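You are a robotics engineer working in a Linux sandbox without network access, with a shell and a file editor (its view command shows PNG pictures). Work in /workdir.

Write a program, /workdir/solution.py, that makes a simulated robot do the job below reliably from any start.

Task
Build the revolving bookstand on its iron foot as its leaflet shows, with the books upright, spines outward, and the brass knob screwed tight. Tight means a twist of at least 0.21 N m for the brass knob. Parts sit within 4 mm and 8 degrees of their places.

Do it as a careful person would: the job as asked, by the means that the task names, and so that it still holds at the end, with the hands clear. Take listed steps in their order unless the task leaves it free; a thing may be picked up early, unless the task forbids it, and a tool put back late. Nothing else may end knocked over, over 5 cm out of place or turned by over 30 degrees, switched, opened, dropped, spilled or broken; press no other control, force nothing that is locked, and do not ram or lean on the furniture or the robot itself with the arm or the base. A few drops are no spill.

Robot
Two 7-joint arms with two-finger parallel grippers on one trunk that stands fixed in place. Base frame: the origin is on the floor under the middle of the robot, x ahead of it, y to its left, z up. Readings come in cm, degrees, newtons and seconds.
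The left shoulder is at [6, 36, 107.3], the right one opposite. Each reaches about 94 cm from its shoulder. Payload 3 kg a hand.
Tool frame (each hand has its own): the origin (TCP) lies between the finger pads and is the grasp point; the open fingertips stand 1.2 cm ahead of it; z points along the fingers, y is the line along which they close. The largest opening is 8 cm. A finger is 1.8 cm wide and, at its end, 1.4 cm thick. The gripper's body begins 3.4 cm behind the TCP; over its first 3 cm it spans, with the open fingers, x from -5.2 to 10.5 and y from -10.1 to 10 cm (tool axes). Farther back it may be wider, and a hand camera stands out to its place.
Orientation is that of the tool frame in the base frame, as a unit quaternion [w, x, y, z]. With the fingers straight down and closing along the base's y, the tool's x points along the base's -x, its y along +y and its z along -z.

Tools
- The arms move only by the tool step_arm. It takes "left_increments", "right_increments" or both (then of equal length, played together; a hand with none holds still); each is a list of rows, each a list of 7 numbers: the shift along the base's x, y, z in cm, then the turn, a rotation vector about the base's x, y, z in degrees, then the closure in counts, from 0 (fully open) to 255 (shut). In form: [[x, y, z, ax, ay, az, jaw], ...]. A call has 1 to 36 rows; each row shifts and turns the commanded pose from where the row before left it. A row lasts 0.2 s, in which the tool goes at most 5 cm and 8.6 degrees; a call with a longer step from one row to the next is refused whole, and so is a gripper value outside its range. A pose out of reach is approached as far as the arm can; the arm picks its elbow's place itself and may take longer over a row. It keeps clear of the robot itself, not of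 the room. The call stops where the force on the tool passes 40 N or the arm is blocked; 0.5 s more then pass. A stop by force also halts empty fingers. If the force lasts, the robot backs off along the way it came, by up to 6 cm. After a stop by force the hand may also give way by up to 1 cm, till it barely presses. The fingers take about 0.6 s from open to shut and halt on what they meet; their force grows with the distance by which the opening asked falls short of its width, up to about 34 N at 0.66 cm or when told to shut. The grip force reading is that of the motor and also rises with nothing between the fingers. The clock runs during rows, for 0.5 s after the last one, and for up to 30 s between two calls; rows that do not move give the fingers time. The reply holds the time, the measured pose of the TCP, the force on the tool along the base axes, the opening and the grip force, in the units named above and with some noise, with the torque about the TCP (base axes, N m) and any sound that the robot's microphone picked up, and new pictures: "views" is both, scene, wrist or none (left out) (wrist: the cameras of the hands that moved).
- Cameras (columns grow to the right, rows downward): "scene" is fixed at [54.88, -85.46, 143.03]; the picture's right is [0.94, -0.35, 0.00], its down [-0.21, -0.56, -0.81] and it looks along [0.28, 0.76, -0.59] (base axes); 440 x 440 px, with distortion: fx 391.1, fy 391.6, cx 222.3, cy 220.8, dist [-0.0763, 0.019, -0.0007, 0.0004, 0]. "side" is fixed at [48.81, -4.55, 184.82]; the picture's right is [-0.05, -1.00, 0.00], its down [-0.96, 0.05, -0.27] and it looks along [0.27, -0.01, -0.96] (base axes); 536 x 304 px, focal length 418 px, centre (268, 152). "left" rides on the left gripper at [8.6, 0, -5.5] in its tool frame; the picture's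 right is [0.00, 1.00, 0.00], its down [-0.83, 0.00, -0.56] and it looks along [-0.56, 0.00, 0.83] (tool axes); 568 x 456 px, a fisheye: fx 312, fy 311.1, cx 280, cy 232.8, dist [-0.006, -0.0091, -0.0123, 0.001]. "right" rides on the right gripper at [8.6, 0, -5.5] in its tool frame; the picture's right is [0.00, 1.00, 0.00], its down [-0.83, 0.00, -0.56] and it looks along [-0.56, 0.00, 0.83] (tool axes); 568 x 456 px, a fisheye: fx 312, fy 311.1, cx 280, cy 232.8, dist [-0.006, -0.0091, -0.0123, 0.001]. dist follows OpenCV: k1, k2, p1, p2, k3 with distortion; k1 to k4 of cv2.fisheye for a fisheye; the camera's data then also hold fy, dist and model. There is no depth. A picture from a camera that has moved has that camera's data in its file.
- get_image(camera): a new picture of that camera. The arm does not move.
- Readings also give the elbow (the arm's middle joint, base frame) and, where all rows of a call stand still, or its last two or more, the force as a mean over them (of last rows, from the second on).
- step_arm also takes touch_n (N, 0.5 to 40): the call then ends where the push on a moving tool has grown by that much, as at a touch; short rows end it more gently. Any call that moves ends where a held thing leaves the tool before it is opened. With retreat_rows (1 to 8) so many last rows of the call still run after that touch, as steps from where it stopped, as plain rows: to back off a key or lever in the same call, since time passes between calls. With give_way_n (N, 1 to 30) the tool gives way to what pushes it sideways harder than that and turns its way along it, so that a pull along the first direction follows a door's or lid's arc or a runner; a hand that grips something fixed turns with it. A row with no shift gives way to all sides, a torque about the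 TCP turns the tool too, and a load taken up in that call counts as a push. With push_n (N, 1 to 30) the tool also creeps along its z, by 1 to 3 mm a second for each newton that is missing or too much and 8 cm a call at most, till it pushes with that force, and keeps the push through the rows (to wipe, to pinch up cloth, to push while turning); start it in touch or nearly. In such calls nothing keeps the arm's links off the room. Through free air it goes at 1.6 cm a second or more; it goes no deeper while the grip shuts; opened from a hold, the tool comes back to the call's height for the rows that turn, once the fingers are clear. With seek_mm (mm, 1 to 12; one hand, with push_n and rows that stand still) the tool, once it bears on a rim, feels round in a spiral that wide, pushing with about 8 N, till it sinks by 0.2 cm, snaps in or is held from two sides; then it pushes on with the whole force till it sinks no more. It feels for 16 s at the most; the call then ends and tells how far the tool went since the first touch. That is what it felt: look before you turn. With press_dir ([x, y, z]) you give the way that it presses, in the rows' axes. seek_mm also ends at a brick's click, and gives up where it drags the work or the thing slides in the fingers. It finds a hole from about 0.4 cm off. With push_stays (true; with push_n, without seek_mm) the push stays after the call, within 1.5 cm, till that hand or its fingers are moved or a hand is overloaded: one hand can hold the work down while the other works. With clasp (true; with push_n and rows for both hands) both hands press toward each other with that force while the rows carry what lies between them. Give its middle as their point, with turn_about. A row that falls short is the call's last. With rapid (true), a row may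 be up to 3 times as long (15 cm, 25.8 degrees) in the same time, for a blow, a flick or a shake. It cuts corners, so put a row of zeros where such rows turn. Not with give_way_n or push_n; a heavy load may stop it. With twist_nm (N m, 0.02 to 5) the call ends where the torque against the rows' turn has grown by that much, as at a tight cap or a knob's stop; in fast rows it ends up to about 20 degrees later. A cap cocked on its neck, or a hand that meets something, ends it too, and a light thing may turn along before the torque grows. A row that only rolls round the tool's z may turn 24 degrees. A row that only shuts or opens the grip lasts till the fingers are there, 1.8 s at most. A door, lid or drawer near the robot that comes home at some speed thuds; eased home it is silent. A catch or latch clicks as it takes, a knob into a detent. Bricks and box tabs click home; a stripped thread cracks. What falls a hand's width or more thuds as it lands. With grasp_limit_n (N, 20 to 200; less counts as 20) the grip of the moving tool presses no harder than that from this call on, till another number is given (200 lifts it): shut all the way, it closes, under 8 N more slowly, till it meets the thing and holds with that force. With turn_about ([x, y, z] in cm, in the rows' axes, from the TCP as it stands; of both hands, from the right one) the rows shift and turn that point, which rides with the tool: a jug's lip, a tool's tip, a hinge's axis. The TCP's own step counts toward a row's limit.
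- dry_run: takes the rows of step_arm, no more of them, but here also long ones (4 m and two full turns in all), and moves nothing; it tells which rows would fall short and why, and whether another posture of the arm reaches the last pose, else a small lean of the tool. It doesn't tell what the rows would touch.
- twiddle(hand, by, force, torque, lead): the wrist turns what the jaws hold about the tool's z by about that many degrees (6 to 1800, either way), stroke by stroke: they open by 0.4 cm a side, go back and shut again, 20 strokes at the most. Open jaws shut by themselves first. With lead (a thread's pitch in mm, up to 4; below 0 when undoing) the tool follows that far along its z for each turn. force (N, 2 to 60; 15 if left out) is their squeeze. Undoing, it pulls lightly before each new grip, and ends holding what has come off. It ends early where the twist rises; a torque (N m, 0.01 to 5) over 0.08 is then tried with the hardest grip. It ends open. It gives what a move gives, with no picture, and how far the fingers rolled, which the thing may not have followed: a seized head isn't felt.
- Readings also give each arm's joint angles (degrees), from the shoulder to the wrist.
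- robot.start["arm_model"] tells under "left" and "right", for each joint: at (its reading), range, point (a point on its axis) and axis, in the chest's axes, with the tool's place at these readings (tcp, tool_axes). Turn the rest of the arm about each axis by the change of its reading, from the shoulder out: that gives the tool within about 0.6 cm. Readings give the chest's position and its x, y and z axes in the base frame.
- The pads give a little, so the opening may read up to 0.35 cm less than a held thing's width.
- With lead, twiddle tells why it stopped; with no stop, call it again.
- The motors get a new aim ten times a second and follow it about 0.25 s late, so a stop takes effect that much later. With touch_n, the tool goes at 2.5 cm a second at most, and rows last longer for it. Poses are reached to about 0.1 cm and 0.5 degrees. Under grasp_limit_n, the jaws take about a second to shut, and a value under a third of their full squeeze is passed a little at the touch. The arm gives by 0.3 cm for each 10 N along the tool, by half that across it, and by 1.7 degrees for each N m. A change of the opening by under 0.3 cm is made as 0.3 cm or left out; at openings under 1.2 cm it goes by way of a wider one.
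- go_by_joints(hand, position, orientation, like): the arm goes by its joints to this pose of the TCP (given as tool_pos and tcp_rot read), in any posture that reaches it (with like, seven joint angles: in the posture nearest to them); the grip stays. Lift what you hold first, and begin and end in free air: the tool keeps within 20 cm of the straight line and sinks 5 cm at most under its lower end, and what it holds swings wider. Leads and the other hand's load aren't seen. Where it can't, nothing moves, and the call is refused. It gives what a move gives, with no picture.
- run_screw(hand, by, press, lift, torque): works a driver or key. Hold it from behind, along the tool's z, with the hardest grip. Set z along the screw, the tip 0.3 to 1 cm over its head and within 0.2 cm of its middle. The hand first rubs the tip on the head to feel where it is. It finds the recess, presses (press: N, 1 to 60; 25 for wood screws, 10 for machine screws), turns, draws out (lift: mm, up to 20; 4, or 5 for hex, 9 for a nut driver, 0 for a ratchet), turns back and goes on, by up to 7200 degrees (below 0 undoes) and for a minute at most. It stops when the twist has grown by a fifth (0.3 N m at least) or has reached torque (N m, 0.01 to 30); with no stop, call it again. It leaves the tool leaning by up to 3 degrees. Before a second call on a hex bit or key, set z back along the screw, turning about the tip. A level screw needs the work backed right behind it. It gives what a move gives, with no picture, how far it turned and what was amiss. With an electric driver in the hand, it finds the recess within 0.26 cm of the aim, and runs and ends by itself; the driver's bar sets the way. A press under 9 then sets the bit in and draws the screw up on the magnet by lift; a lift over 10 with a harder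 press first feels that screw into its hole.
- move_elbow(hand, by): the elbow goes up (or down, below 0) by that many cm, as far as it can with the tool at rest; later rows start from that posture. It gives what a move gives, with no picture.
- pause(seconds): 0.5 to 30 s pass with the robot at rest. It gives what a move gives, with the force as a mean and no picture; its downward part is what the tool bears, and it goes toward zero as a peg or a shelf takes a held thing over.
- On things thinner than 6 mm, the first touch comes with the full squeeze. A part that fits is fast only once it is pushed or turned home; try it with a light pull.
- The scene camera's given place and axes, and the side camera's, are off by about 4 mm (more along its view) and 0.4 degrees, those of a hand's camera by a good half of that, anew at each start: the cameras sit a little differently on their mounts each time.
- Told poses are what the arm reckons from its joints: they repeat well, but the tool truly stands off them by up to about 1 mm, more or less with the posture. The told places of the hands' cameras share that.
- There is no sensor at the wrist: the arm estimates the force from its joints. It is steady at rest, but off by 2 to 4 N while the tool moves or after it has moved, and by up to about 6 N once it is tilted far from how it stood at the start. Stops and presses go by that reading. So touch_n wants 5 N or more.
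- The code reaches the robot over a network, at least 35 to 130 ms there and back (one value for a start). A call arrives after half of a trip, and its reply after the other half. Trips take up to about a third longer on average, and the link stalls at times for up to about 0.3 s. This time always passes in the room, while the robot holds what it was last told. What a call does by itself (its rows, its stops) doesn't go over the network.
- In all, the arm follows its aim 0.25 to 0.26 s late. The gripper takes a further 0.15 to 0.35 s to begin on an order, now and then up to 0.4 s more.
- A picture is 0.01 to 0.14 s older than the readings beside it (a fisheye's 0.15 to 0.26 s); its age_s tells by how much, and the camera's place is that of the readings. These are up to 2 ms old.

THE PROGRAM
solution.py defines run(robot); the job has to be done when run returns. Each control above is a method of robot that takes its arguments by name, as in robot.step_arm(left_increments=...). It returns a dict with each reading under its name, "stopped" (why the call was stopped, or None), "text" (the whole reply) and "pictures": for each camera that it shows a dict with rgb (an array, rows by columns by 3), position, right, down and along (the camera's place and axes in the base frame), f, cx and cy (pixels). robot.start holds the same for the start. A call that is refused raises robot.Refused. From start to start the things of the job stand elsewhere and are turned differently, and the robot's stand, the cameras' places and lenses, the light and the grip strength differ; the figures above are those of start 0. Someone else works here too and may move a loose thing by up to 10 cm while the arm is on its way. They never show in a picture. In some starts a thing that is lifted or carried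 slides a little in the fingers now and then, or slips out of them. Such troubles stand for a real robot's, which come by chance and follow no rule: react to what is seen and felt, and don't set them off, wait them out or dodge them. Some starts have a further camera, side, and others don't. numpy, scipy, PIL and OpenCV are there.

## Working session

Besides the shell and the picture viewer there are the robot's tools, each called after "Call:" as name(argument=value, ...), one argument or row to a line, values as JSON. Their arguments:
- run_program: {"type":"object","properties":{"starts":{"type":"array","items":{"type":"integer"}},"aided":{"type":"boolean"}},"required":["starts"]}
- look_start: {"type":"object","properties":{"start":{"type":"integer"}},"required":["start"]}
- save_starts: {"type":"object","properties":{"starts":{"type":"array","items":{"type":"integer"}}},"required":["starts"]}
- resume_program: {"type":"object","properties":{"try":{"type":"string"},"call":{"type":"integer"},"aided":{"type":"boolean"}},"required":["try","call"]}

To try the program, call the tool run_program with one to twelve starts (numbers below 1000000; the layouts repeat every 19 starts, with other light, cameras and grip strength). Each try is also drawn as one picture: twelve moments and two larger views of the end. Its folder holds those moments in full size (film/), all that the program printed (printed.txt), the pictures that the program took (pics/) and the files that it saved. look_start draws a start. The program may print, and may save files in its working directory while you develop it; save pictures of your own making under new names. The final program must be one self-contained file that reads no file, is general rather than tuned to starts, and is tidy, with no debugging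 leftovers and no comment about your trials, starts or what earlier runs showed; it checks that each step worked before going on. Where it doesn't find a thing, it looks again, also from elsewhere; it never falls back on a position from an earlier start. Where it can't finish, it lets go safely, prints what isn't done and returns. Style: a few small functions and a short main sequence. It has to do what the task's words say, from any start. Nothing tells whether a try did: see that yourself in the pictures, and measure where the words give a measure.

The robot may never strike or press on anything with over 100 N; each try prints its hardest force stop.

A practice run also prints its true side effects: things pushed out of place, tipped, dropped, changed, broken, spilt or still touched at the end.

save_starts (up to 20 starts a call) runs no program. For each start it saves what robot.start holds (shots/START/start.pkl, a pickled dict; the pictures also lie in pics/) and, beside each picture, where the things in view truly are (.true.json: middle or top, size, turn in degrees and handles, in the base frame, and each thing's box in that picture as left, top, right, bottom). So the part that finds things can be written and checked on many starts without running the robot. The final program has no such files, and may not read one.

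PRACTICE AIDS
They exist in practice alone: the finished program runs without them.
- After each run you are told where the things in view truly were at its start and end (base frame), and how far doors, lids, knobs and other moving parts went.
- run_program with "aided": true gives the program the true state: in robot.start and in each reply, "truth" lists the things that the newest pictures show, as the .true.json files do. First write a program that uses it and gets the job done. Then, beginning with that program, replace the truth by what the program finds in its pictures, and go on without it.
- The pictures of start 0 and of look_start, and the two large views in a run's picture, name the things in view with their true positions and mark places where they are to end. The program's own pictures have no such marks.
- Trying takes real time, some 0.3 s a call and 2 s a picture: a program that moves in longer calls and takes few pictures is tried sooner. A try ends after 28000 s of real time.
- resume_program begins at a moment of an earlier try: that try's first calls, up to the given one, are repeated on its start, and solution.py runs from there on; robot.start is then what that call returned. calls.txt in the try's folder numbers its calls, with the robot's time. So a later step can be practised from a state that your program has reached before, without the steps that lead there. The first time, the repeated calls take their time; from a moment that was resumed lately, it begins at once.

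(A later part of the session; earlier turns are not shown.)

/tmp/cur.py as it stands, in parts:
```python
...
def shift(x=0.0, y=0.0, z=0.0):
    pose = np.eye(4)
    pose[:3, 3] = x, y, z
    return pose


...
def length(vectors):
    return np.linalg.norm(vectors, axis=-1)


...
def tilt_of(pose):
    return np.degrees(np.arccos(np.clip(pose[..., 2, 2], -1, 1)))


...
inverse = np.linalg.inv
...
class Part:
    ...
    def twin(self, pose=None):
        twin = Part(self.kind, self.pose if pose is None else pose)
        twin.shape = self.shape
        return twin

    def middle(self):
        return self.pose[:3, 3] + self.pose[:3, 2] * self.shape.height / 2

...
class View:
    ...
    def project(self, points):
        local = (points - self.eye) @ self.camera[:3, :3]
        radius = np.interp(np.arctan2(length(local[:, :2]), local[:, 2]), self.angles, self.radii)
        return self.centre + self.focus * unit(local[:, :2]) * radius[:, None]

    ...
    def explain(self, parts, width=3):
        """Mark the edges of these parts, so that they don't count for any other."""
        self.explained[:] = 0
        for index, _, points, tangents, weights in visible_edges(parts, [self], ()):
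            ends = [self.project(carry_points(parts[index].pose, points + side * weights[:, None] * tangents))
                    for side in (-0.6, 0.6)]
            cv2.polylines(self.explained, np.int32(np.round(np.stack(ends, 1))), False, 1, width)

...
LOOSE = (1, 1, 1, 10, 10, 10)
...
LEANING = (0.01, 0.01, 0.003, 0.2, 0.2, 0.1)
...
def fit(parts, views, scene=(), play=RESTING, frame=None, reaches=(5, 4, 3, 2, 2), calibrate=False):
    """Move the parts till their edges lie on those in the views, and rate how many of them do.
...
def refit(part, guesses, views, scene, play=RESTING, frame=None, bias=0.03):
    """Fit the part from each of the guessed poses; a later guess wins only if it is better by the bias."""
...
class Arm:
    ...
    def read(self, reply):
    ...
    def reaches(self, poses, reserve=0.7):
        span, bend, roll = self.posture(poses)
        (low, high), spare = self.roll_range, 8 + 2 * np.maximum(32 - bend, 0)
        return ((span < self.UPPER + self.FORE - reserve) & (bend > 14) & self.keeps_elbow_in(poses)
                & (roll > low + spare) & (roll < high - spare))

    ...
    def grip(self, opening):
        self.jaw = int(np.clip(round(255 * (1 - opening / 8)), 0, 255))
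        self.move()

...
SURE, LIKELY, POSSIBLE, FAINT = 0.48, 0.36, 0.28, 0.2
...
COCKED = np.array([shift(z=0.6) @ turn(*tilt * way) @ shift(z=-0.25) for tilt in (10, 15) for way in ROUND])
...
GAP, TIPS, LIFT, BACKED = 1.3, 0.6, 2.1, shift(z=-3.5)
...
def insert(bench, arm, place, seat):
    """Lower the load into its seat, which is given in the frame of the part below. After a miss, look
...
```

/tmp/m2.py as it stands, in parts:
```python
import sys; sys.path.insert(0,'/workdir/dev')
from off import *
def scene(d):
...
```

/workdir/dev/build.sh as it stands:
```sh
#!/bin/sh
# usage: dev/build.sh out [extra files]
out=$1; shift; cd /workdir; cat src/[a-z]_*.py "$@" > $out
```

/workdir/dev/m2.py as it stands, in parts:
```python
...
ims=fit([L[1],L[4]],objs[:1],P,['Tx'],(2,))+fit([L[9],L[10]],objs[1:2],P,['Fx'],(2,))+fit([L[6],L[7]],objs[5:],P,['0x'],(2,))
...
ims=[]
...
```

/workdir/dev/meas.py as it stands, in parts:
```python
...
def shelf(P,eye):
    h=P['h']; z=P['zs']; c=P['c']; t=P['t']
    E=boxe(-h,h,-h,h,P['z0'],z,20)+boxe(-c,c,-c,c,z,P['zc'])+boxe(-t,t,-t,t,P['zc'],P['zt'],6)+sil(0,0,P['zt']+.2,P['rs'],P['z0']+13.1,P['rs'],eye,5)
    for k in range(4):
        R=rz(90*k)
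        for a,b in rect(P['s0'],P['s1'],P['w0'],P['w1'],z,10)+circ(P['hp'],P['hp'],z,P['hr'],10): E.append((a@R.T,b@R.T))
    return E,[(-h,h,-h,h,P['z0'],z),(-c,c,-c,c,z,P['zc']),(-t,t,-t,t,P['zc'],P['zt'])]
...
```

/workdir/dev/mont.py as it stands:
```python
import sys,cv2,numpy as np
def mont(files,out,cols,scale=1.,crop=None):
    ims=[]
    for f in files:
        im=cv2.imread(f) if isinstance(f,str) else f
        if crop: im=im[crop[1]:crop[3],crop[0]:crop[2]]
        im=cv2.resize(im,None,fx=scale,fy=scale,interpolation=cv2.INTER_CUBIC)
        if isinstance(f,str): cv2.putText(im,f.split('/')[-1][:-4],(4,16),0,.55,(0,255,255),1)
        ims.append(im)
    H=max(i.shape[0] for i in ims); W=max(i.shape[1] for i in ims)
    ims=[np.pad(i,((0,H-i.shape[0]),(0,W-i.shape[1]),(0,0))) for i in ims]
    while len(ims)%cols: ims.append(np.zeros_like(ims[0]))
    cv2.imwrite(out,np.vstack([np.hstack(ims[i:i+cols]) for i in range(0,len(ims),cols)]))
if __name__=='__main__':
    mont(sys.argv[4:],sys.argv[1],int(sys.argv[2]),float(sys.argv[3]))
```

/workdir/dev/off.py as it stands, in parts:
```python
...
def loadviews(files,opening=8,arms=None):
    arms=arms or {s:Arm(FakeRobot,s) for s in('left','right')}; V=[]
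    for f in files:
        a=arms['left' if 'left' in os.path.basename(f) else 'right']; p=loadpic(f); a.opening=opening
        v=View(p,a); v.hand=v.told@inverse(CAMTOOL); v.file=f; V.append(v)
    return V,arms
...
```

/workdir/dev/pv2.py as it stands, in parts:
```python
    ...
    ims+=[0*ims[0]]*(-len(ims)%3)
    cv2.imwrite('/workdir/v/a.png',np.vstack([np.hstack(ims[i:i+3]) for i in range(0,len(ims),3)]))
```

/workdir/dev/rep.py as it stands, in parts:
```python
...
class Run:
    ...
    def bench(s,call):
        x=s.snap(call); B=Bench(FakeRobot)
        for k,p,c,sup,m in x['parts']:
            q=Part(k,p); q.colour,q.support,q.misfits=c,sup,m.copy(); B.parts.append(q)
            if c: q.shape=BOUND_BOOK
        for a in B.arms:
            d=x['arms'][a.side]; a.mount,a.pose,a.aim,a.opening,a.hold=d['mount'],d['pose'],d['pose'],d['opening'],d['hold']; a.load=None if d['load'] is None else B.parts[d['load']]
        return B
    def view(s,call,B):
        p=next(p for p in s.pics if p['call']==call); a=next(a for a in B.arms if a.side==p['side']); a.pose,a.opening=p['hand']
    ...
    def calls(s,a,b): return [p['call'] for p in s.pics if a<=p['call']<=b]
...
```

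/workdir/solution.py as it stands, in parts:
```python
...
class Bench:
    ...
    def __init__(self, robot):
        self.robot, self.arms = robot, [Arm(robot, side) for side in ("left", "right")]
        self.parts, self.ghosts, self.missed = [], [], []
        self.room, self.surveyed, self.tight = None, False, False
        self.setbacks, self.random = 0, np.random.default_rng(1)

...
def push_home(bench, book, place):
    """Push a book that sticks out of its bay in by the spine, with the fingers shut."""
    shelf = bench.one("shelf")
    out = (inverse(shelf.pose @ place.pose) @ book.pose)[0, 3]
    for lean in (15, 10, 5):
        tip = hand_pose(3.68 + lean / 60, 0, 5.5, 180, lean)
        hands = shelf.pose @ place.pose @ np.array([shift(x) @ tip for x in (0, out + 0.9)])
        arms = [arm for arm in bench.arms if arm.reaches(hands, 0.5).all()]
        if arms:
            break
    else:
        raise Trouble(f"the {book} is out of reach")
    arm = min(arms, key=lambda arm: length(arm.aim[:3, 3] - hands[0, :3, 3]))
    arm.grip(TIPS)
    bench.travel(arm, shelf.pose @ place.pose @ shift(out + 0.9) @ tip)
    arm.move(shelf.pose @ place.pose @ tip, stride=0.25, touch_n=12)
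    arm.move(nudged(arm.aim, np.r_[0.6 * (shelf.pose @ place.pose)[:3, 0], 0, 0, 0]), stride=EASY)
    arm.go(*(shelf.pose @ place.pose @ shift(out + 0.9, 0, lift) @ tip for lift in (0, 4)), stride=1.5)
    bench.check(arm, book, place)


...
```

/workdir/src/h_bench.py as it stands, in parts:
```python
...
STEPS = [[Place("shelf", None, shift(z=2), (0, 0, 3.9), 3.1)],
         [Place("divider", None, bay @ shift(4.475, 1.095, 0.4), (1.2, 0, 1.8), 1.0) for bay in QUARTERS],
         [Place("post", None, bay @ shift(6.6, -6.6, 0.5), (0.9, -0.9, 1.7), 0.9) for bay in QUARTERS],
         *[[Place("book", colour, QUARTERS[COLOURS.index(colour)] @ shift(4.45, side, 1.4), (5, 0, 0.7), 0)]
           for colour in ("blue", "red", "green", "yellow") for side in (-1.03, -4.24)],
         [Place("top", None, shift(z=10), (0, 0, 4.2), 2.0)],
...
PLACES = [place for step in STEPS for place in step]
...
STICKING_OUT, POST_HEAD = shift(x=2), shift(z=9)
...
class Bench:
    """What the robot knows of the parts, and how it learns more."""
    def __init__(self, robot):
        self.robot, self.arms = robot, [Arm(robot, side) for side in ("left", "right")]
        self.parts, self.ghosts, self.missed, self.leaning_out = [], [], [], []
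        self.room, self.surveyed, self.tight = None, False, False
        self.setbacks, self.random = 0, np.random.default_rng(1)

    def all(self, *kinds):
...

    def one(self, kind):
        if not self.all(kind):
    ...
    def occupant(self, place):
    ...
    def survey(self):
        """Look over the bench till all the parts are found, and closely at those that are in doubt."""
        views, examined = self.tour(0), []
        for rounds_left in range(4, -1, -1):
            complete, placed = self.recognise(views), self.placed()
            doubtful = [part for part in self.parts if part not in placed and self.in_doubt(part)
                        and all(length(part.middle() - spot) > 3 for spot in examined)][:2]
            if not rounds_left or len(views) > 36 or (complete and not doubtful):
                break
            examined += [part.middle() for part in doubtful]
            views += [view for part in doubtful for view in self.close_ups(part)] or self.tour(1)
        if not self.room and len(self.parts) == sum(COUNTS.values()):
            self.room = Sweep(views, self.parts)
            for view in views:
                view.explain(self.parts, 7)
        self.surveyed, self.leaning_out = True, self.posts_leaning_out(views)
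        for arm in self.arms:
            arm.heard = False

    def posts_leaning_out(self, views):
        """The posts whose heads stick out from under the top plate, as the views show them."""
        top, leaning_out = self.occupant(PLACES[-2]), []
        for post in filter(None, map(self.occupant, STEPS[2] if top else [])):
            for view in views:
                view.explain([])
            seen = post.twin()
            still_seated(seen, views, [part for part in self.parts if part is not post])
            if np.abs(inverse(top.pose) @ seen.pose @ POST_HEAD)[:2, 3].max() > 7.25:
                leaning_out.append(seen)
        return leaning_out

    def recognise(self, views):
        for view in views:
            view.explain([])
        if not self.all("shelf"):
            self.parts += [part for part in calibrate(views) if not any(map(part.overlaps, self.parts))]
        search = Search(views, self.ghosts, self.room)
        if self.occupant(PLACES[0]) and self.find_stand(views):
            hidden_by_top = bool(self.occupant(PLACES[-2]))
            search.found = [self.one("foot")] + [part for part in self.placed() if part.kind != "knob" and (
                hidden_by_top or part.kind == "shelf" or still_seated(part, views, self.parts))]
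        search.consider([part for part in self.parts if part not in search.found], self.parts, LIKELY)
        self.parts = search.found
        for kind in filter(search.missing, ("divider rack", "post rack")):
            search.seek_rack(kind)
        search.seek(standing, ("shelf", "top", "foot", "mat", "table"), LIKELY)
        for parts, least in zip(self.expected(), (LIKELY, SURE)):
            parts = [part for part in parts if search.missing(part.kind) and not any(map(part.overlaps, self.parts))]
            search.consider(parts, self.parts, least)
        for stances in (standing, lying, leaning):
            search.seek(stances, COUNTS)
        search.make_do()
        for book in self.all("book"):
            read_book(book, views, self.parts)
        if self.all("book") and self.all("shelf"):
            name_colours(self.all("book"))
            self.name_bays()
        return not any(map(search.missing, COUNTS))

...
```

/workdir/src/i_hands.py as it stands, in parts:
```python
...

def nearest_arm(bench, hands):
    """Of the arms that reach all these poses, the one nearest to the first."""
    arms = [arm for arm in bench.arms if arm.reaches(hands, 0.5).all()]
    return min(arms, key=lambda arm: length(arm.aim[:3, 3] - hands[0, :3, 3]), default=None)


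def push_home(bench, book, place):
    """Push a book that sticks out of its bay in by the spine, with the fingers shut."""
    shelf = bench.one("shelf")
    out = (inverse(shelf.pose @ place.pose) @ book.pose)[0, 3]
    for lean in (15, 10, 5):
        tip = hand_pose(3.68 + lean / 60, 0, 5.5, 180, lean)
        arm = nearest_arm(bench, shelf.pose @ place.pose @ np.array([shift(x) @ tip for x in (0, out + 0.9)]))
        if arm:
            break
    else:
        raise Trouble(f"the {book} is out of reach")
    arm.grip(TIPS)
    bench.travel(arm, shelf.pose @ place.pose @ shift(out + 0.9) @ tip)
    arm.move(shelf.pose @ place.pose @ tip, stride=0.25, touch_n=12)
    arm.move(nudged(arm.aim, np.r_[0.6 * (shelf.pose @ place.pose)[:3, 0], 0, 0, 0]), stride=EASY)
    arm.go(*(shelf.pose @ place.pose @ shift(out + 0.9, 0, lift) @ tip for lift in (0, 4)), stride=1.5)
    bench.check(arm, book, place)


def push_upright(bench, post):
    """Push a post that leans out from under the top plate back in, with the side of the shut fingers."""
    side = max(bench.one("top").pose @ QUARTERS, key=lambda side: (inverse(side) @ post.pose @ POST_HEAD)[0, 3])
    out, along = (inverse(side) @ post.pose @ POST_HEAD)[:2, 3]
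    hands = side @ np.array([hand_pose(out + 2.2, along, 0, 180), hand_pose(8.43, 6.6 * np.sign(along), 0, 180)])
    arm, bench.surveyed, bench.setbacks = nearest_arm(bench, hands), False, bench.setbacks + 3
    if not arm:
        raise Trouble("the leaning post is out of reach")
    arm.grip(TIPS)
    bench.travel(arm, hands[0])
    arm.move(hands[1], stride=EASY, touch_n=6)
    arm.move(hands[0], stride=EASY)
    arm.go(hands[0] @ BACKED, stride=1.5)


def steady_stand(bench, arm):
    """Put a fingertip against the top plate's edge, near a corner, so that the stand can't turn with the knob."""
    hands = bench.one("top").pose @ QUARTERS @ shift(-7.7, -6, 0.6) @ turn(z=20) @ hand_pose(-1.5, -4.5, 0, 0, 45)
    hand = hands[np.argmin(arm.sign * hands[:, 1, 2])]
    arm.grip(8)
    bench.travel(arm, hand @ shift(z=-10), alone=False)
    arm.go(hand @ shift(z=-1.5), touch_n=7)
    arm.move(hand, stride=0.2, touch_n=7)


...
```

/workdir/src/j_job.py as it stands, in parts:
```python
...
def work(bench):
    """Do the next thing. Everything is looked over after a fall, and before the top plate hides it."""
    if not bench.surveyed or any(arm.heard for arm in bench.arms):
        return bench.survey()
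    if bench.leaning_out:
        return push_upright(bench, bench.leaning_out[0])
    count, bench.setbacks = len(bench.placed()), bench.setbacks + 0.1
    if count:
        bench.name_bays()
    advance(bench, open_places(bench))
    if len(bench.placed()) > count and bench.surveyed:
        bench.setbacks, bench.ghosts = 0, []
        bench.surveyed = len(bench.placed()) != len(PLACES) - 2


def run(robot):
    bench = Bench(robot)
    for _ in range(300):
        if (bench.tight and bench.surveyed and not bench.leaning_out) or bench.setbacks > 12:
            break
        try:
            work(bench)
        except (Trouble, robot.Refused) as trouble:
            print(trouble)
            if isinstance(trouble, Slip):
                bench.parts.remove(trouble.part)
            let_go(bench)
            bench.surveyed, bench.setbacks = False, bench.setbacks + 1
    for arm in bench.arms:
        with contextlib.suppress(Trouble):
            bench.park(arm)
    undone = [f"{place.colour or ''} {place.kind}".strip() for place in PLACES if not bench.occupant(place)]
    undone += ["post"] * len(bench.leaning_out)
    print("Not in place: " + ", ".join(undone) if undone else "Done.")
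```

```bash
cd /workdir/dev; sed -n 115,118p ../src/b_shapes.py; grep -n "COCKED\b" ../src/*.py | head -3; OMP_NUM_THREADS=1 python3 /tmp/m2.py 079_start128; cat > /tmp/z1.py <<'E'
import sys; sys.path.insert(0,'/tmp'); sys.path.insert(0,'/workdir/dev')
import importlib.util
sp=importlib.util.spec_from_file_location('mm','/tmp/m2.py'); mm=importlib.util.module_from_spec(sp); sp.loader.exec_module(mm)
from off import *
files=sorted(glob.glob('/workdir/keep/079_start128/pics/*.png'),key=lambda f:int(os.path.basename(f).split('_')[0]))
rows=[]
for fs in (files[:12],files[12:]):
    V,arms=loadviews(fs); ims=[]
    for f,v in zip(fs,V):
        p=v.project(np.array([[59.5,-4,83.]]))[0][:2]
        im=cv2.imread(f); im=cv2.copyMakeBorder(im,200,200,200,200,0)
        u,w=np.clip(p.astype(int),-100,560)+200
        c=im[w-70:w+70,u-70:u+70]; c=cv2.resize((255*(c/255.)**.7).astype(np.uint8),(300,300),interpolation=cv2.INTER_CUBIC); cv2.putText(c,os.path.basename(f)[:5],(3,15),0,.5,(0,0,255),1); ims.append(c)
    rows+=[np.hstack(ims[:6]),np.hstack(ims[6:])]
cv2.imwrite('/workdir/v/a.png',np.vstack([rows[0],rows[2],rows[1],rows[3]]))
E
python3 /tmp/z1.py
```

```text
    "post": Shape(0, [(ROUND, [(0.3, 0), (0.39, 0.1), (0.39, 0.9), (0.64, 0.9), (0.64, 1.8), (0.51, 2.1), (0.62, 4.6),
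                               (0.52, 8.15), (0.64, 8.45), (0.64, 9.4)])]),
    "knob": Shape(0, [(ROUND, [(1.49, 0), (1.49, 1.4), (0.65, 1.69), (0.58, 2.16), (0.85, 2.74), (0.71, 3.1),
                               (0.16, 3.56)])]),
../src/f_find.py:14:COCKED = np.array([shift(z=0.6) @ turn(*tilt * way) @ shift(z=-0.25) for tilt in (10, 15) for way in ROUND])
../src/f_find.py:59:        refit(loose, [loose.pose, *part.pose @ COCKED], views, others, LOOSE, bias=0.12)
128 0.53/126 c0.37/105 t11 | 0.65/77 c0.75/72 t1 | 0.36/73 c0.65/98 t11 COCKED [59.5 -4.  82.3] | 0.69/122 c0.57/101 t4
```

View /workdir/v/a.png

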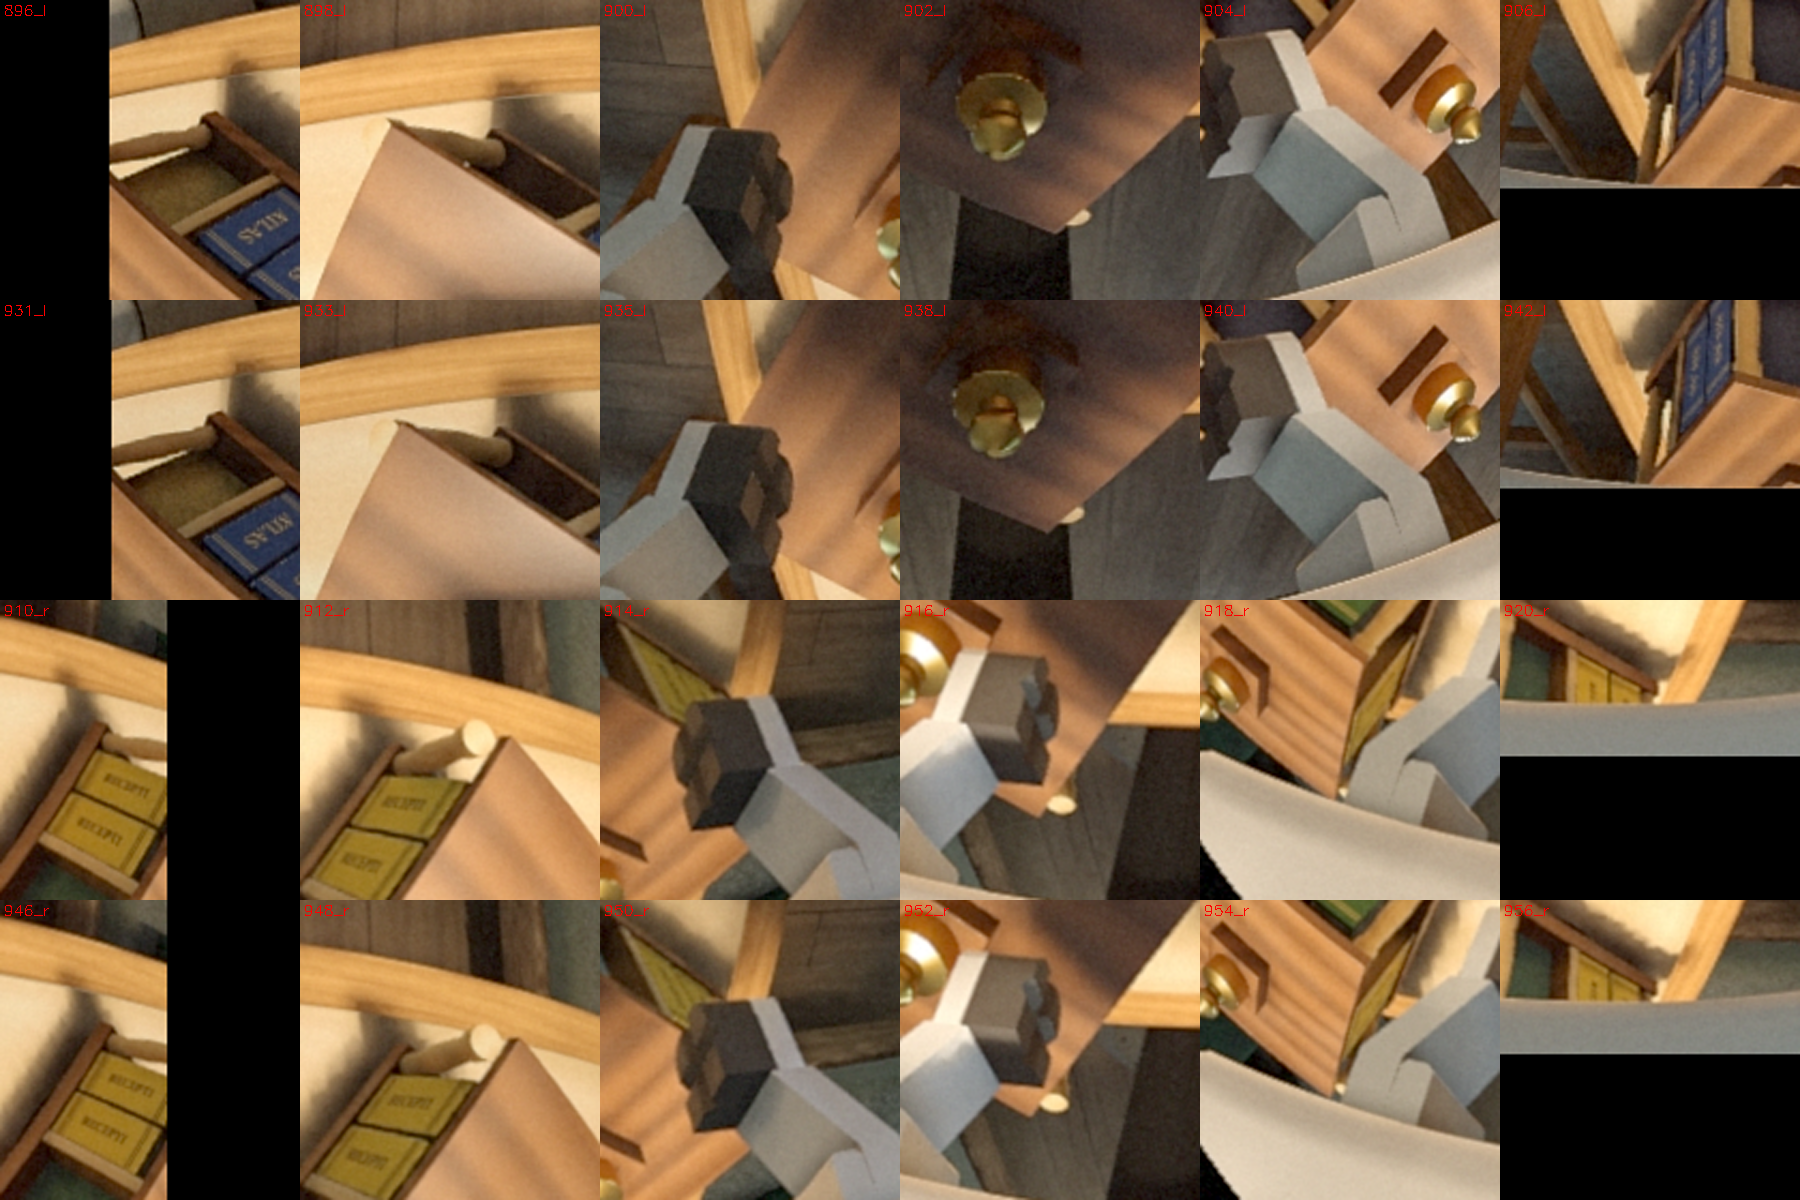

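```bash
cd /workdir/dev; cat > /tmp/z2.py <<'E'
import sys; sys.path.insert(0,'/workdir/dev')
from rep import *
R=Run('079_start128')
for call,lo in ((28,1),(63,36)):
    B=R.bench(call); V=[R.view(c,B) for c in R.calls(lo,call)]
    for v in V: v.explain([])
    print(call,len(V),[q.middle().round(1) for q in B.posts_leaning_out(V)])
    top=B.one('top')
    for q in B.all('post'):
        O=[o for o in B.parts if o is not q]; s=q.twin(); fit([s],V,O,LEANING); l=q.twin(); refit(l,[q.pose,q.pose@shift(z=.9)],V,O,LOOSE); c=q.twin(); refit(c,q.pose@COCKED,V,O,LOOSE,bias=0)
        print('  ',q.middle().round(1),'seated %.2f/%.0f t%.0f loose %.2f/%.0f t%.0f cocked %.2f/%.0f t%.0f'%(s.support,s.seen,tilt_of(s.pose),l.support,l.seen,tilt_of(l.pose),c.support,c.seen,tilt_of(c.pose)),np.abs(inverse(top.pose)@c.pose@POST_HEAD)[:2,3].round(2))
E
head -20 rep.py | cut -c1-200; head -12 off.py | cut -c1-200; OMP_NUM_THREADS=1 python3 /tmp/z2.py
```

```text
"""replay helpers: R=Run('023'); R.view(call); R.bench(call)"""
from off import *
class Run:
    def __init__(s,name):
        s.dir=(sorted(glob.glob(f'/workdir/keep/{name}*'))+sorted(glob.glob(f'/workdir/runs/{name}*')))[0]; d=pickle.load(open(s.dir+'/state.pkl','rb')); s.snaps,s.pics,s.truths=d['snaps'],d['pics'],d
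    def snap(s,call): return [x for x in s.snaps if x['call']<=call][-1]
    def bench(s,call):
        x=s.snap(call); B=Bench(FakeRobot)
        for k,p,c,sup,m in x['parts']:
            q=Part(k,p); q.colour,q.support,q.misfits=c,sup,m.copy(); B.parts.append(q)
            if c: q.shape=BOUND_BOOK
        for a in B.arms:
            d=x['arms'][a.side]; a.mount,a.pose,a.aim,a.opening,a.hold=d['mount'],d['pose'],d['pose'],d['opening'],d['hold']; a.load=None if d['load'] is None else B.parts[d['load']]
        return B
    def view(s,call,B):
        p=next(p for p in s.pics if p['call']==call); a=next(a for a in B.arms if a.side==p['side']); a.pose,a.opening=p['hand']
        F=sorted((f for f in glob.glob(s.dir+'/pics/*.png') if '/000_' not in f and 'scene' not in f),key=lambda f:int(os.path.basename(f).split('_')[0]))
        f=F[len(F)-len(s.pics)+[q['call'] for q in s.pics].index(call)]; assert p['side'] in f
        return View(loadpic(f),a)
    def offset(s): return 0
"""offline helpers"""
import sys,os,glob,json,pickle,subprocess,time
sys.path.insert(0,'/workdir/dev')
subprocess.run(['/workdir/dev/build.sh','/tmp/lib_%d.py'%os.getpid()]); exec(compile(open('/tmp/lib_%d.py'%os.getpid()).read(),'/tmp/lib_%d.py'%os.getpid(),'exec'))
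from cam import loadpic
from mont import mont
np.set_printoptions(precision=2,suppress=True,linewidth=160)
class FakeRobot:
    start=pickle.load(open('/workdir/shots/0/start.pkl','rb'))
def _camtool():
    p=FakeRobot.start['pictures']['left']; a=Arm(FakeRobot,'left'); return inverse(a.pose)@View(p,a).told
CAMTOOL=_camtool()
28 12 [array([59.4, -4.3, 82.3])]
   [78.2 -0.3 82.1] seated 0.48/127 t0 loose 0.54/130 t1 cocked 0.36/144 t6 [5.96 7.04]
   [67.3  7.1 82.1] seated 0.62/79 t1 loose 0.67/78 t1 cocked 0.69/77 t1 [6.65 6.45]
   [59.9 -3.9 82.1] seated 0.39/76 t0 loose 0.49/77 t1 cocked 0.67/100 t11 [8.06 6.73]
   [ 70.8 -11.2  82.1] seated 0.69/122 t1 loose 0.71/123 t0 cocked 0.59/107 t3 [6.28 6.37]
63 12 []
   [78.3 -0.4 82.1] seated 0.51/128 t1 loose 0.56/128 t0 cocked 0.37/110 t11 [6.85 5.27]
   [67.6  7.2 82.1] seated 0.63/79 t1 loose 0.72/79 t0 cocked 0.74/72 t1 [6.56 6.45]
   [59.9 -3.5 82.1] seated 0.34/79 t0 loose 0.51/80 t2 cocked 0.65/101 t11 [8.06 6.58]
   [ 70.7 -11.2  82.1] seated 0.67/122 t1 loose 0.69/110 t0 cocked 0.58/107 t4 [6.18 6.37]
```

```bash
cd /workdir; cp -r src /tmp/src_79; python3 - <<'E'
import re
def sub(p,a,b):
    s=open(p).read(); assert s.count(a)==1,(p,a); open(p,'w').write(s.replace(a,b))
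def cut(p,a,b):
    s=open(p).read(); i=s.index(a); j=s.index(b,i); open(p,'w').write(s[:i]+s[j:])
cut('src/i_hands.py','def nearest_arm','def push_home')
cut('src/i_hands.py','def push_upright','def steady_stand')
sub('src/i_hands.py','''        arm = nearest_arm(bench, shelf.pose @ place.pose @ np.array([shift(x) @ tip for x in (0, out + 0.9)]))
        if arm:
''','''        hands = shelf.pose @ place.pose @ np.array([shift(x) @ tip for x in (0, out + 0.9)])
        arms = [arm for arm in bench.arms if arm.reaches(hands, 0.5).all()]
        if arms:
''')
sub('src/i_hands.py','''is out of reach")
    arm.grip(TIPS)
''','''is out of reach")
    arm = min(arms, key=lambda arm: length(arm.aim[:3, 3] - hands[0, :3, 3]))
    arm.grip(TIPS)
''')
sub('src/j_job.py','''    if bench.leaning_out:
        return push_upright(bench, bench.leaning_out[0])
''','')
sub('src/j_job.py',' and not bench.leaning_out','')
sub('src/j_job.py','len(bench.leaning_out)','bench.leaning_posts')
sub('src/h_bench.py','''        self.parts, self.ghosts, self.missed, self.leaning_out = [], [], [], []
        self.room, self.surveyed, self.tight = None, False, False
''','''        self.parts, self.ghosts, self.missed = [], [], []
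        self.room, self.surveyed, self.tight, self.leaning_posts = None, False, False, 0
''')
sub('src/h_bench.py','self.surveyed, self.leaning_out = True, self.posts_leaning_out(views)','self.surveyed, self.leaning_posts = True, sum(self.leans_out(place, views) for place in STEPS[2])')
cut('src/h_bench.py','    def posts_leaning_out','    def recognise')
sub('src/h_bench.py','    def recognise(self, views):','''    def leans_out(self, place, views):
        """Whether the views show the head of the post in this place sticking out from under the top plate."""
        post, top = self.occupant(place), self.occupant(PLACES[-2])
        if not (post and top):
            return False
        for view in views:
            view.explain([])
        seen, others = post.twin(), [part for part in self.parts if part is not post]
        refit(seen, [post.pose, *post.pose @ COCKED], views, others, LOOSE, bias=0.06)
        return seen.support > SURE and np.abs(inverse(top.pose) @ seen.pose @ POST_HEAD)[:2, 3].max() > 7.5

    def recognise(self, views):''')
E
grep -n "^SURE\|SURE," src/[a-f]*.py | head -3; grep -n "def refit" -A16 src/c_vision.py
cd dev; cat > /tmp/z3.py <<'E'
import sys; sys.path.insert(0,'/workdir/dev')
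src=open('/tmp/m2.py').read().split("if __name__")[0]; exec(src)
for d in sys.argv[1:]:
    V,parts,_=scene(d); B=Bench(FakeRobot); B.parts=parts+[Part('foot',shift(z=-2)@parts[0].pose)]
    t=time.time(); print(d,[int(B.leans_out(p,V)) for p in STEPS[2]],'%.0fs'%(time.time()-t),flush=True)
E
L=$(ls ../keep | grep -E '^(065|066|068|069|073|075|079)_' | grep -v -E '066_start113|069_start126'); echo $L | tr ' ' '\n' | OMP_NUM_THREADS=1 timeout 280 xargs -P2 -n13 python3 /tmp/z3.py 2>&1 | tail -30
```

```text
src/f_find.py:10:SURE, LIKELY, POSSIBLE, FAINT = 0.48, 0.36, 0.28, 0.2
185:def refit(part, guesses, views, scene, play=RESTING, frame=None, bias=0.03):
186-    """Fit the part from each of the guessed poses; a later guess wins only if it is better by the bias."""
187-    trials = [part.twin(pose) for pose in guesses]
188-    for trial in trials:
189-        fit([trial], views, [other for other in scene if other is not part], play, frame)
190-    best = max(trials, key=lambda trial: trial.support + bias * (trial is trials[0]))
191-    part.pose, part.support, part.seen = best.pose, best.support, best.seen
192-
193-
194-def visible_edges(parts, views, scene):
195-    """For each part and view, the edges to be seen, in the part's own frame."""
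196-    seen = []
197-    for (index, part), view in itertools.product(enumerate(parts), views):
198-        points, tangents, weights = part.shape.outline(part.pose, view.eye)
199-        shown = view.shows(points, dict.fromkeys([*parts, *scene]))
200-        shown[shown] = view.unexplained(view.project(points[shown]))
201-        if shown.any():
065_start107 [0, 0, 0, 0] 14s
068_start121 [0, 0, 0, 0] 13s
065_start108 [0, 0, 0, 0] 14s
069_start122 [0, 0, 0, 0] 14s
069_start123 [0, 0, 0, 0] 13s
065_start109 [0, 0, 0, 0] 14s
065_start110 [0, 0, 0, 0] 13s
069_start124 [0, 0, 0, 0] 14s
065_start111 [0, 0, 0, 0] 13s
069_start125 [0, 0, 0, 0] 14s
066_start112 [0, 0, 0, 0] 13s
073_start126 [0, 0, 0, 0] 14s
066_start114 [0, 0, 0, 0] 14s
075_start127 [0, 0, 0, 0] 13s
066_start115 [0, 0, 0, 0] 14s
075_start128 [0, 0, 1, 0] 14s
066_start116 [0, 0, 0, 0] 14s
075_start129 [0, 0, 0, 0] 14s
068_start117 [0, 0, 0, 0] 14s
075_start130 [0, 0, 0, 0] 14s
068_start118 [0, 0, 0, 0] 14s
075_start131 [0, 0, 0, 0] 13s
068_start119 [0, 0, 0, 0] 14s
079_start128 [0, 0, 1, 0] 13s
068_start120 [0, 0, 0, 0] 11s
```

```bash
cd /workdir; sh dev/build.sh solution.py; python3 dev/lint.py solution.py; cp solution.py dev/solution_80.py; diff dev/solution_75.py solution.py; cat dev/kl.sh; df -h /workdir | tail -1; free -m | head -2
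```

```text
long [] lines 2113
unused ['__str__']
longest [(38, 'advance'), (36, 'fit'), (30, 'insert'), (29, 'rate'), (26, 'recognise'), (25, 'plan_move')]
855,856c855,856
<     if part.kind == "post" and loose.support < SURE:
<         refit(loose, [loose.pose, *part.pose @ COCKED], views, others, LOOSE, bias=0.2)
---
>     if part.kind == "post" and loose.support < 0.55:
>         refit(loose, [loose.pose, *part.pose @ COCKED], views, others, LOOSE, bias=0.12)
1248c1248
< STICKING_OUT = shift(x=2)
---
> STICKING_OUT, POST_HEAD = shift(x=2), shift(z=9)
1262c1262
<         self.room, self.surveyed, self.tight = None, False, False
---
>         self.room, self.surveyed, self.tight, self.leaning_posts = None, False, False, 0
1412a1413
>         self.park(arm)
1417c1418
<         if part.kind in FIXTURES:
---
>         if part.kind in FIXTURES or (part.kind == "foot" and self.occupant(PLACES[0])):
1420c1421
<         return faint or tilt_of(part.pose) > 6 or (part in self.riders() and part.kind != "foot")
---
>         return faint or tilt_of(part.pose) > 6 or part in self.riders()
1437c1438
<         self.surveyed = True
---
>         self.surveyed, self.leaning_posts = True, sum(self.leans_out(place, views) for place in STEPS[2])
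1440a1442,1452
>     def leans_out(self, place, views):
>         """Whether the views show the head of the post in this place sticking out from under the top plate."""
>         post, top = self.occupant(place), self.occupant(PLACES[-2])
>         if not (post and top):
>             return False
>         for view in views:
>             view.explain([])
>         seen, others = post.twin(), [part for part in self.parts if part is not post]
>         refit(seen, [post.pose, *post.pose @ COCKED], views, others, LOOSE, bias=0.06)
>         return seen.support > SURE and np.abs(inverse(top.pose) @ seen.pose @ POST_HEAD)[:2, 3].max() > 7.5
> 
2099a2112
>     undone += ["post"] * bench.leaning_posts
cd /workdir/dev; export OMP_NUM_THREADS=1; (python3 kin.py -l 38 39 40 41 42 43 44 45 46 > /tmp/k0.txt 2>&1 & python3 kin.py -l 47 48 49 50 51 52 53 54 55 56 > /tmp/k1.txt 2>&1; wait); cat /tmp/k0.txt /tmp/k1.txt | grep -v Done | sed 's/:ok//g; s/:aside/~/g; s/Ldiv Ldiv Ldiv Ldiv/DD/; s/boo/b/g; s/pos/p/g; s/ calls [0-9]* pics [0-9]*//; s/ sim [0-9]*//' | cut -c1-220
/dev/vda        252G   15G   67G  19% /
               total        used        free      shared  buff/cache   available
Mem:            3984         437        3243          13         585        3546
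```

Call:
run_program(
  starts=[132,133,134,135,136],
)

```text
start 132: the program ran to its end; ended at 1711 s after 770 calls; force stops 0; side effects: none; picture: runs/080_start132/film.png
truly, at the start (base frame, cm): iron foot middle [76.8, -3.5, 77.4], turned -170.0 degrees; turning shelf middle [81.0, 15.0, 81.6], turned -88.0 degrees; divider panel middle [73.5, 29.5, 79.8], turned -90.0 degrees; divider panel middle [77.8, 29.5, 79.8], turned -90.0 degrees; divider panel middle [82.1, 29.5, 79.8], turned -90.0 degrees; divider panel middle [86.4, 29.5, 79.8], turned -90.0 degrees; corner post middle [73.5, -42.0, 80.1], turned -90.0 degrees; corner post middle [77.8, -42.0, 80.1], turned -90.0 degrees; corner post middle [82.1, -42.0, 80.1], turned -90.0 degrees; corner post middle [86.4, -42.0, 80.1], turned -90.0 degrees; red miniature book middle [59.5, 15.5, 78.7], turned 145.0 degrees; red miniature book middle [62.6, -32.7, 78.7], turned 84.0 degrees; blue miniature book middle [63.5, -20.5, 78.7], turned -90.0 degrees; blue miniature book middle [59.3, 7.4, 78.7], turned -10.0 degrees; yellow miniature book middle [58.3, -4.4, 78.7], turned 161.0 degrees; yellow miniature book middle [64.0, -40.7, 78.7], turned -63.0 degrees
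truly, at the end (base frame, cm): iron foot middle [69.1, -2.0, 77.4], turned 129.0 degrees; turning shelf middle [69.2, -1.9, 83.6], turned -125.0 degrees; divider panel middle [70.8, 2.3, 82.0], turned -125.0 degrees; divider panel middle [73.4, -3.6, 82.0], turned -35.0 degrees; divider panel middle [67.5, -6.2, 82.0], turned -125.0 degrees; divider panel middle [64.9, -0.3, 82.0], turned -35.0 degrees; corner post middle [70.8, -11.1, 82.1], turned 114.0 degrees; corner post middle [60.0, -3.5, 82.1], turned -167.0 degrees; corner post middle [67.5, 7.2, 82.1], turned 114.0 degrees; corner post middle [78.4, -0.3, 82.1], turned -160.0 degrees; red miniature book middle [75.1, -0.8, 82.1], turned 145.0 degrees; red miniature book middle [72.4, 1.1, 82.1], turned 146.0 degrees; blue miniature book middle [68.1, 4.1, 82.1], turned -125.0 degrees; blue miniature book middle [66.2, 1.4, 82.1], turned -126.0 degrees; yellow miniature book middle [63.2, -3.2, 82.1], turned -35.0 degrees; yellow miniature book middle [65.9, -5.1, 82.1], turned -35.0 degrees
the divider slipped out of the fingers
Done.

start 133: the program ran to its end; ended at 1510 s after 701 calls; force stops 0; side effects: none; picture: runs/080_start133/film.png
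truly, at the start (base frame, cm): iron foot middle [74.1, -4.2, 77.4], turned -142.0 degrees; turning shelf middle [81.0, 15.0, 81.6], turned -88.0 degrees; divider panel middle [73.5, 29.5, 79.8], turned -90.0 degrees; divider panel middle [77.8, 29.5, 79.8], turned -90.0 degrees; divider panel middle [82.1, 29.5, 79.8], turned -90.0 degrees; divider panel middle [86.4, 29.5, 79.8], turned -90.0 degrees; corner post middle [73.5, -42.0, 80.1], turned -90.0 degrees; corner post middle [77.8, -42.0, 80.1], turned -90.0 degrees; corner post middle [82.1, -42.0, 80.1], turned -90.0 degrees; corner post middle [86.4, -42.0, 80.1], turned -90.0 degrees; red miniature book middle [60.0, 12.1, 78.7], turned 31.0 degrees; red miniature book middle [60.6, -32.8, 78.7], turned -90.0 degrees; blue miniature book middle [72.4, -23.7, 78.7], turned 62.0 degrees; blue miniature book middle [69.0, 25.9, 78.7], turned -13.0 degrees; yellow miniature book middle [57.6, -6.2, 78.7], turned 137.0 degrees; yellow miniature book middle [70.3, -32.3, 78.7], turned -177.0 degrees
truly, at the end (base frame, cm): iron foot middle [68.5, 0.0, 77.4], turned -73.0 degrees; turning shelf middle [68.5, 0.1, 83.6], turned -39.0 degrees; divider panel middle [64.4, 2.0, 82.0], turned 141.0 degrees; divider panel middle [72.6, -1.9, 82.0], turned -39.0 degrees; divider panel middle [66.6, -4.1, 82.0], turned -129.0 degrees; divider panel middle [70.5, 4.2, 82.0], turned 51.0 degrees; corner post middle [69.4, -9.3, 82.1], turned 67.0 degrees; corner post middle [59.3, -0.9, 82.1], turned 127.0 degrees; corner post middle [67.6, 9.4, 82.1], turned -159.0 degrees; corner post middle [77.8, 0.9, 82.1], turned -84.0 degrees; red miniature book middle [72.2, 2.9, 82.1], turned 142.0 degrees; red miniature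 book middle [74.6, 0.8, 82.1], turned 140.0 degrees; blue miniature book middle [67.8, 6.2, 82.1], turned -130.0 degrees; blue miniature book middle [65.8, 3.6, 82.1], turned -129.0 degrees; yellow miniature book middle [62.6, -0.7, 82.1], turned -40.0 degrees; yellow miniature book middle [65.0, -2.9, 82.1], turned -39.0 degrees
Done.

start 134: the program ran to its end; ended at 1613 s after 821 calls; force stops 0; side effects: none; picture: runs/080_start134/film.png
truly, at the start (base frame, cm): iron foot middle [80.8, -5.0, 77.4], turned 101.0 degrees; turning shelf middle [82.9, 13.8, 81.6], turned -89.0 degrees; divider panel middle [75.6, 28.4, 79.8], turned -91.0 degrees; divider panel middle [79.9, 28.3, 79.8], turned -91.0 degrees; divider panel middle [84.2, 28.3, 79.8], turned -91.0 degrees; divider panel middle [88.5, 28.2, 79.8], turned -91.0 degrees; corner post middle [74.6, -43.1, 80.1], turned -91.0 degrees; corner post middle [78.9, -43.2, 80.1], turned -91.0 degrees; corner post middle [83.2, -43.2, 80.1], turned -91.0 degrees; corner post middle [87.5, -43.3, 80.1], turned -91.0 degrees; red miniature book middle [59.6, 10.4, 78.7], turned 35.0 degrees; red miniature book middle [66.1, -33.7, 78.7], turned 90.0 degrees; blue miniature book middle [64.9, -21.5, 78.7], turned -91.0 degrees; blue miniature book middle [62.8, 21.6, 78.7], turned -156.0 degrees; yellow miniature book middle [67.1, 4.1, 78.7], turned 124.0 degrees; yellow miniature book middle [64.5, -42.1, 78.7], turned -126.0 degrees
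truly, at the end (base frame, cm): iron foot middle [68.9, -2.1, 77.4], turned -155.0 degrees; turning shelf middle [68.9, -2.1, 83.6], turned 144.0 degrees; divider panel middle [73.1, -3.8, 82.0], turned -36.0 degrees; divider panel middle [64.7, -0.4, 82.0], turned 144.0 degrees; divider panel middle [67.1, -6.3, 82.0], turned -126.0 degrees; divider panel middle [70.6, 2.2, 82.0], turned 54.0 degrees; corner post middle [70.3, -11.4, 82.1], turned -114.0 degrees; corner post middle [59.7, -3.5, 82.1], turned 20.0 degrees; corner post middle [67.5, 7.1, 82.1], turned -115.0 degrees; corner post middle [78.1, -0.7, 82.1], turned -69.0 degrees; red miniature book middle [72.2, 0.8, 82.1], turned 144.0 degrees; red miniature book middle [74.9, -1.2, 82.1], turned 144.0 degrees; blue miniature book middle [67.8, 3.8, 82.1], turned -126.0 degrees; blue miniature book middle [65.9, 1.3, 82.1], turned -124.0 degrees; yellow miniature book middle [62.9, -3.1, 82.1], turned -37.0 degrees; yellow miniature book middle [65.3, -5.1, 82.1], turned -37.0 degrees
the green book doesn't seem to sit in its place
Done.

start 135: the program ran to its end; ended at 1488 s after 729 calls; force stops 0; side effects: none; picture: runs/080_start135/film.png
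truly, at the start (base frame, cm): iron foot middle [73.9, -15.4, 77.4], turned -73.0 degrees; turning shelf middle [81.5, 4.8, 81.6], turned 5.0 degrees; divider panel middle [74.7, 23.6, 79.8], turned -91.0 degrees; divider panel middle [79.0, 23.5, 79.8], turned -91.0 degrees; divider panel middle [83.3, 23.5, 79.8], turned -91.0 degrees; divider panel middle [87.6, 23.5, 79.8], turned -91.0 degrees; corner post middle [74.0, -47.9, 80.1], turned -91.0 degrees; corner post middle [78.3, -47.9, 80.1], turned -91.0 degrees; corner post middle [82.6, -48.0, 80.1], turned -91.0 degrees; corner post middle [86.9, -48.0, 80.1], turned -91.0 degrees; red miniature book middle [65.0, 5.1, 78.7], turned -97.0 degrees; red miniature book middle [64.1, -38.3, 78.7], turned -91.0 degrees; blue miniature book middle [64.2, -26.3, 78.7], turned -91.0 degrees; blue miniature book middle [63.6, -1.4, 78.7], turned 23.0 degrees; yellow miniature book middle [90.3, -14.4, 78.7], turned -13.0 degrees; yellow miniature book middle [61.2, -47.5, 78.7], turned 1.0 degrees
truly, at the end (base frame, cm): iron foot middle [67.5, -3.9, 77.4], turned 13.0 degrees; turning shelf middle [67.4, -3.9, 83.6], turned -36.0 degrees; divider panel middle [71.6, -5.6, 82.0], turned -36.0 degrees; divider panel middle [63.2, -2.3, 82.0], turned 145.0 degrees; divider panel middle [65.7, -8.2, 82.0], turned -125.0 degrees; divider panel middle [69.1, 0.3, 82.0], turned 55.0 degrees; corner post middle [76.6, -2.4, 82.1], turned 40.0 degrees; corner post middle [58.2, -5.5, 82.1], turned -110.0 degrees; corner post middle [65.9, 5.2, 82.1], turned 175.0 degrees; corner post middle [68.9, -13.1, 82.1], turned -170.0 degrees; red miniature book middle [64.4, -0.6, 82.1], turned -125.0 degrees; red miniature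 book middle [66.3, 2.1, 82.1], turned -126.0 degrees; blue miniature book middle [61.4, -5.1, 82.1], turned -35.0 degrees; blue miniature book middle [64.0, -7.0, 82.1], turned -36.0 degrees; yellow miniature book middle [68.6, -9.9, 82.1], turned 54.0 degrees; yellow miniature book middle [70.4, -7.3, 82.1], turned 55.0 degrees
the yellow book isn't where it was expected
Done.

start 136: the program ran to its end; ended at 1425 s after 662 calls; force stops 0; side effects: none; picture: runs/080_start136/film.png
truly, at the start (base frame, cm): iron foot middle [82.9, -1.7, 77.4], turned 5.0 degrees; turning shelf middle [81.0, 15.0, 81.6], turned -88.0 degrees; divider panel middle [73.5, 29.5, 79.8], turned -90.0 degrees; divider panel middle [77.8, 29.5, 79.8], turned -90.0 degrees; divider panel middle [82.1, 29.5, 79.8], turned -90.0 degrees; divider panel middle [86.4, 29.5, 79.8], turned -90.0 degrees; corner post middle [73.5, -42.0, 80.1], turned -90.0 degrees; corner post middle [77.8, -42.0, 80.1], turned -90.0 degrees; corner post middle [82.1, -42.0, 80.1], turned -90.0 degrees; corner post middle [86.4, -42.0, 80.1], turned -90.0 degrees; red miniature book middle [60.0, 10.8, 78.7], turned 162.0 degrees; red miniature book middle [70.1, -29.0, 78.7], turned -180.0 degrees; blue miniature book middle [65.8, -19.3, 78.7], turned 8.0 degrees; blue miniature book middle [66.0, 11.2, 78.7], turned -8.0 degrees; yellow miniature book middle [61.5, 0.5, 78.7], turned -22.0 degrees; yellow miniature book middle [60.2, -32.8, 78.7], turned -14.0 degrees
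truly, at the end (base frame, cm): iron foot middle [69.1, -2.0, 77.4], turned 169.0 degrees; turning shelf middle [69.2, -2.1, 83.6], turned -126.0 degrees; divider panel middle [64.9, -0.3, 82.0], turned 144.0 degrees; divider panel middle [73.4, -3.8, 82.0], turned 144.0 degrees; divider panel middle [67.4, -6.3, 82.0], turned -126.0 degrees; divider panel middle [70.9, 2.2, 82.0], turned 54.0 degrees; corner post middle [70.6, -11.3, 82.1], turned -95.0 degrees; corner post middle [59.9, -3.5, 82.1], turned 175.0 degrees; corner post middle [67.7, 7.2, 82.1], turned 85.0 degrees; corner post middle [78.4, -0.6, 82.1], turned -26.0 degrees; red miniature book middle [66.2, 1.3, 82.1], turned -126.0 degrees; red miniature book middle [68.1, 3.9, 82.1], turned -126.0 degrees; blue miniature book middle [63.2, -3.3, 82.1], turned -36.0 degrees; blue miniature book middle [65.7, -5.1, 82.1], turned -36.0 degrees; yellow miniature book middle [70.2, -8.1, 82.1], turned 54.0 degrees; yellow miniature book middle [72.2, -5.5, 82.1], turned 54.0 degrees
Done.
```

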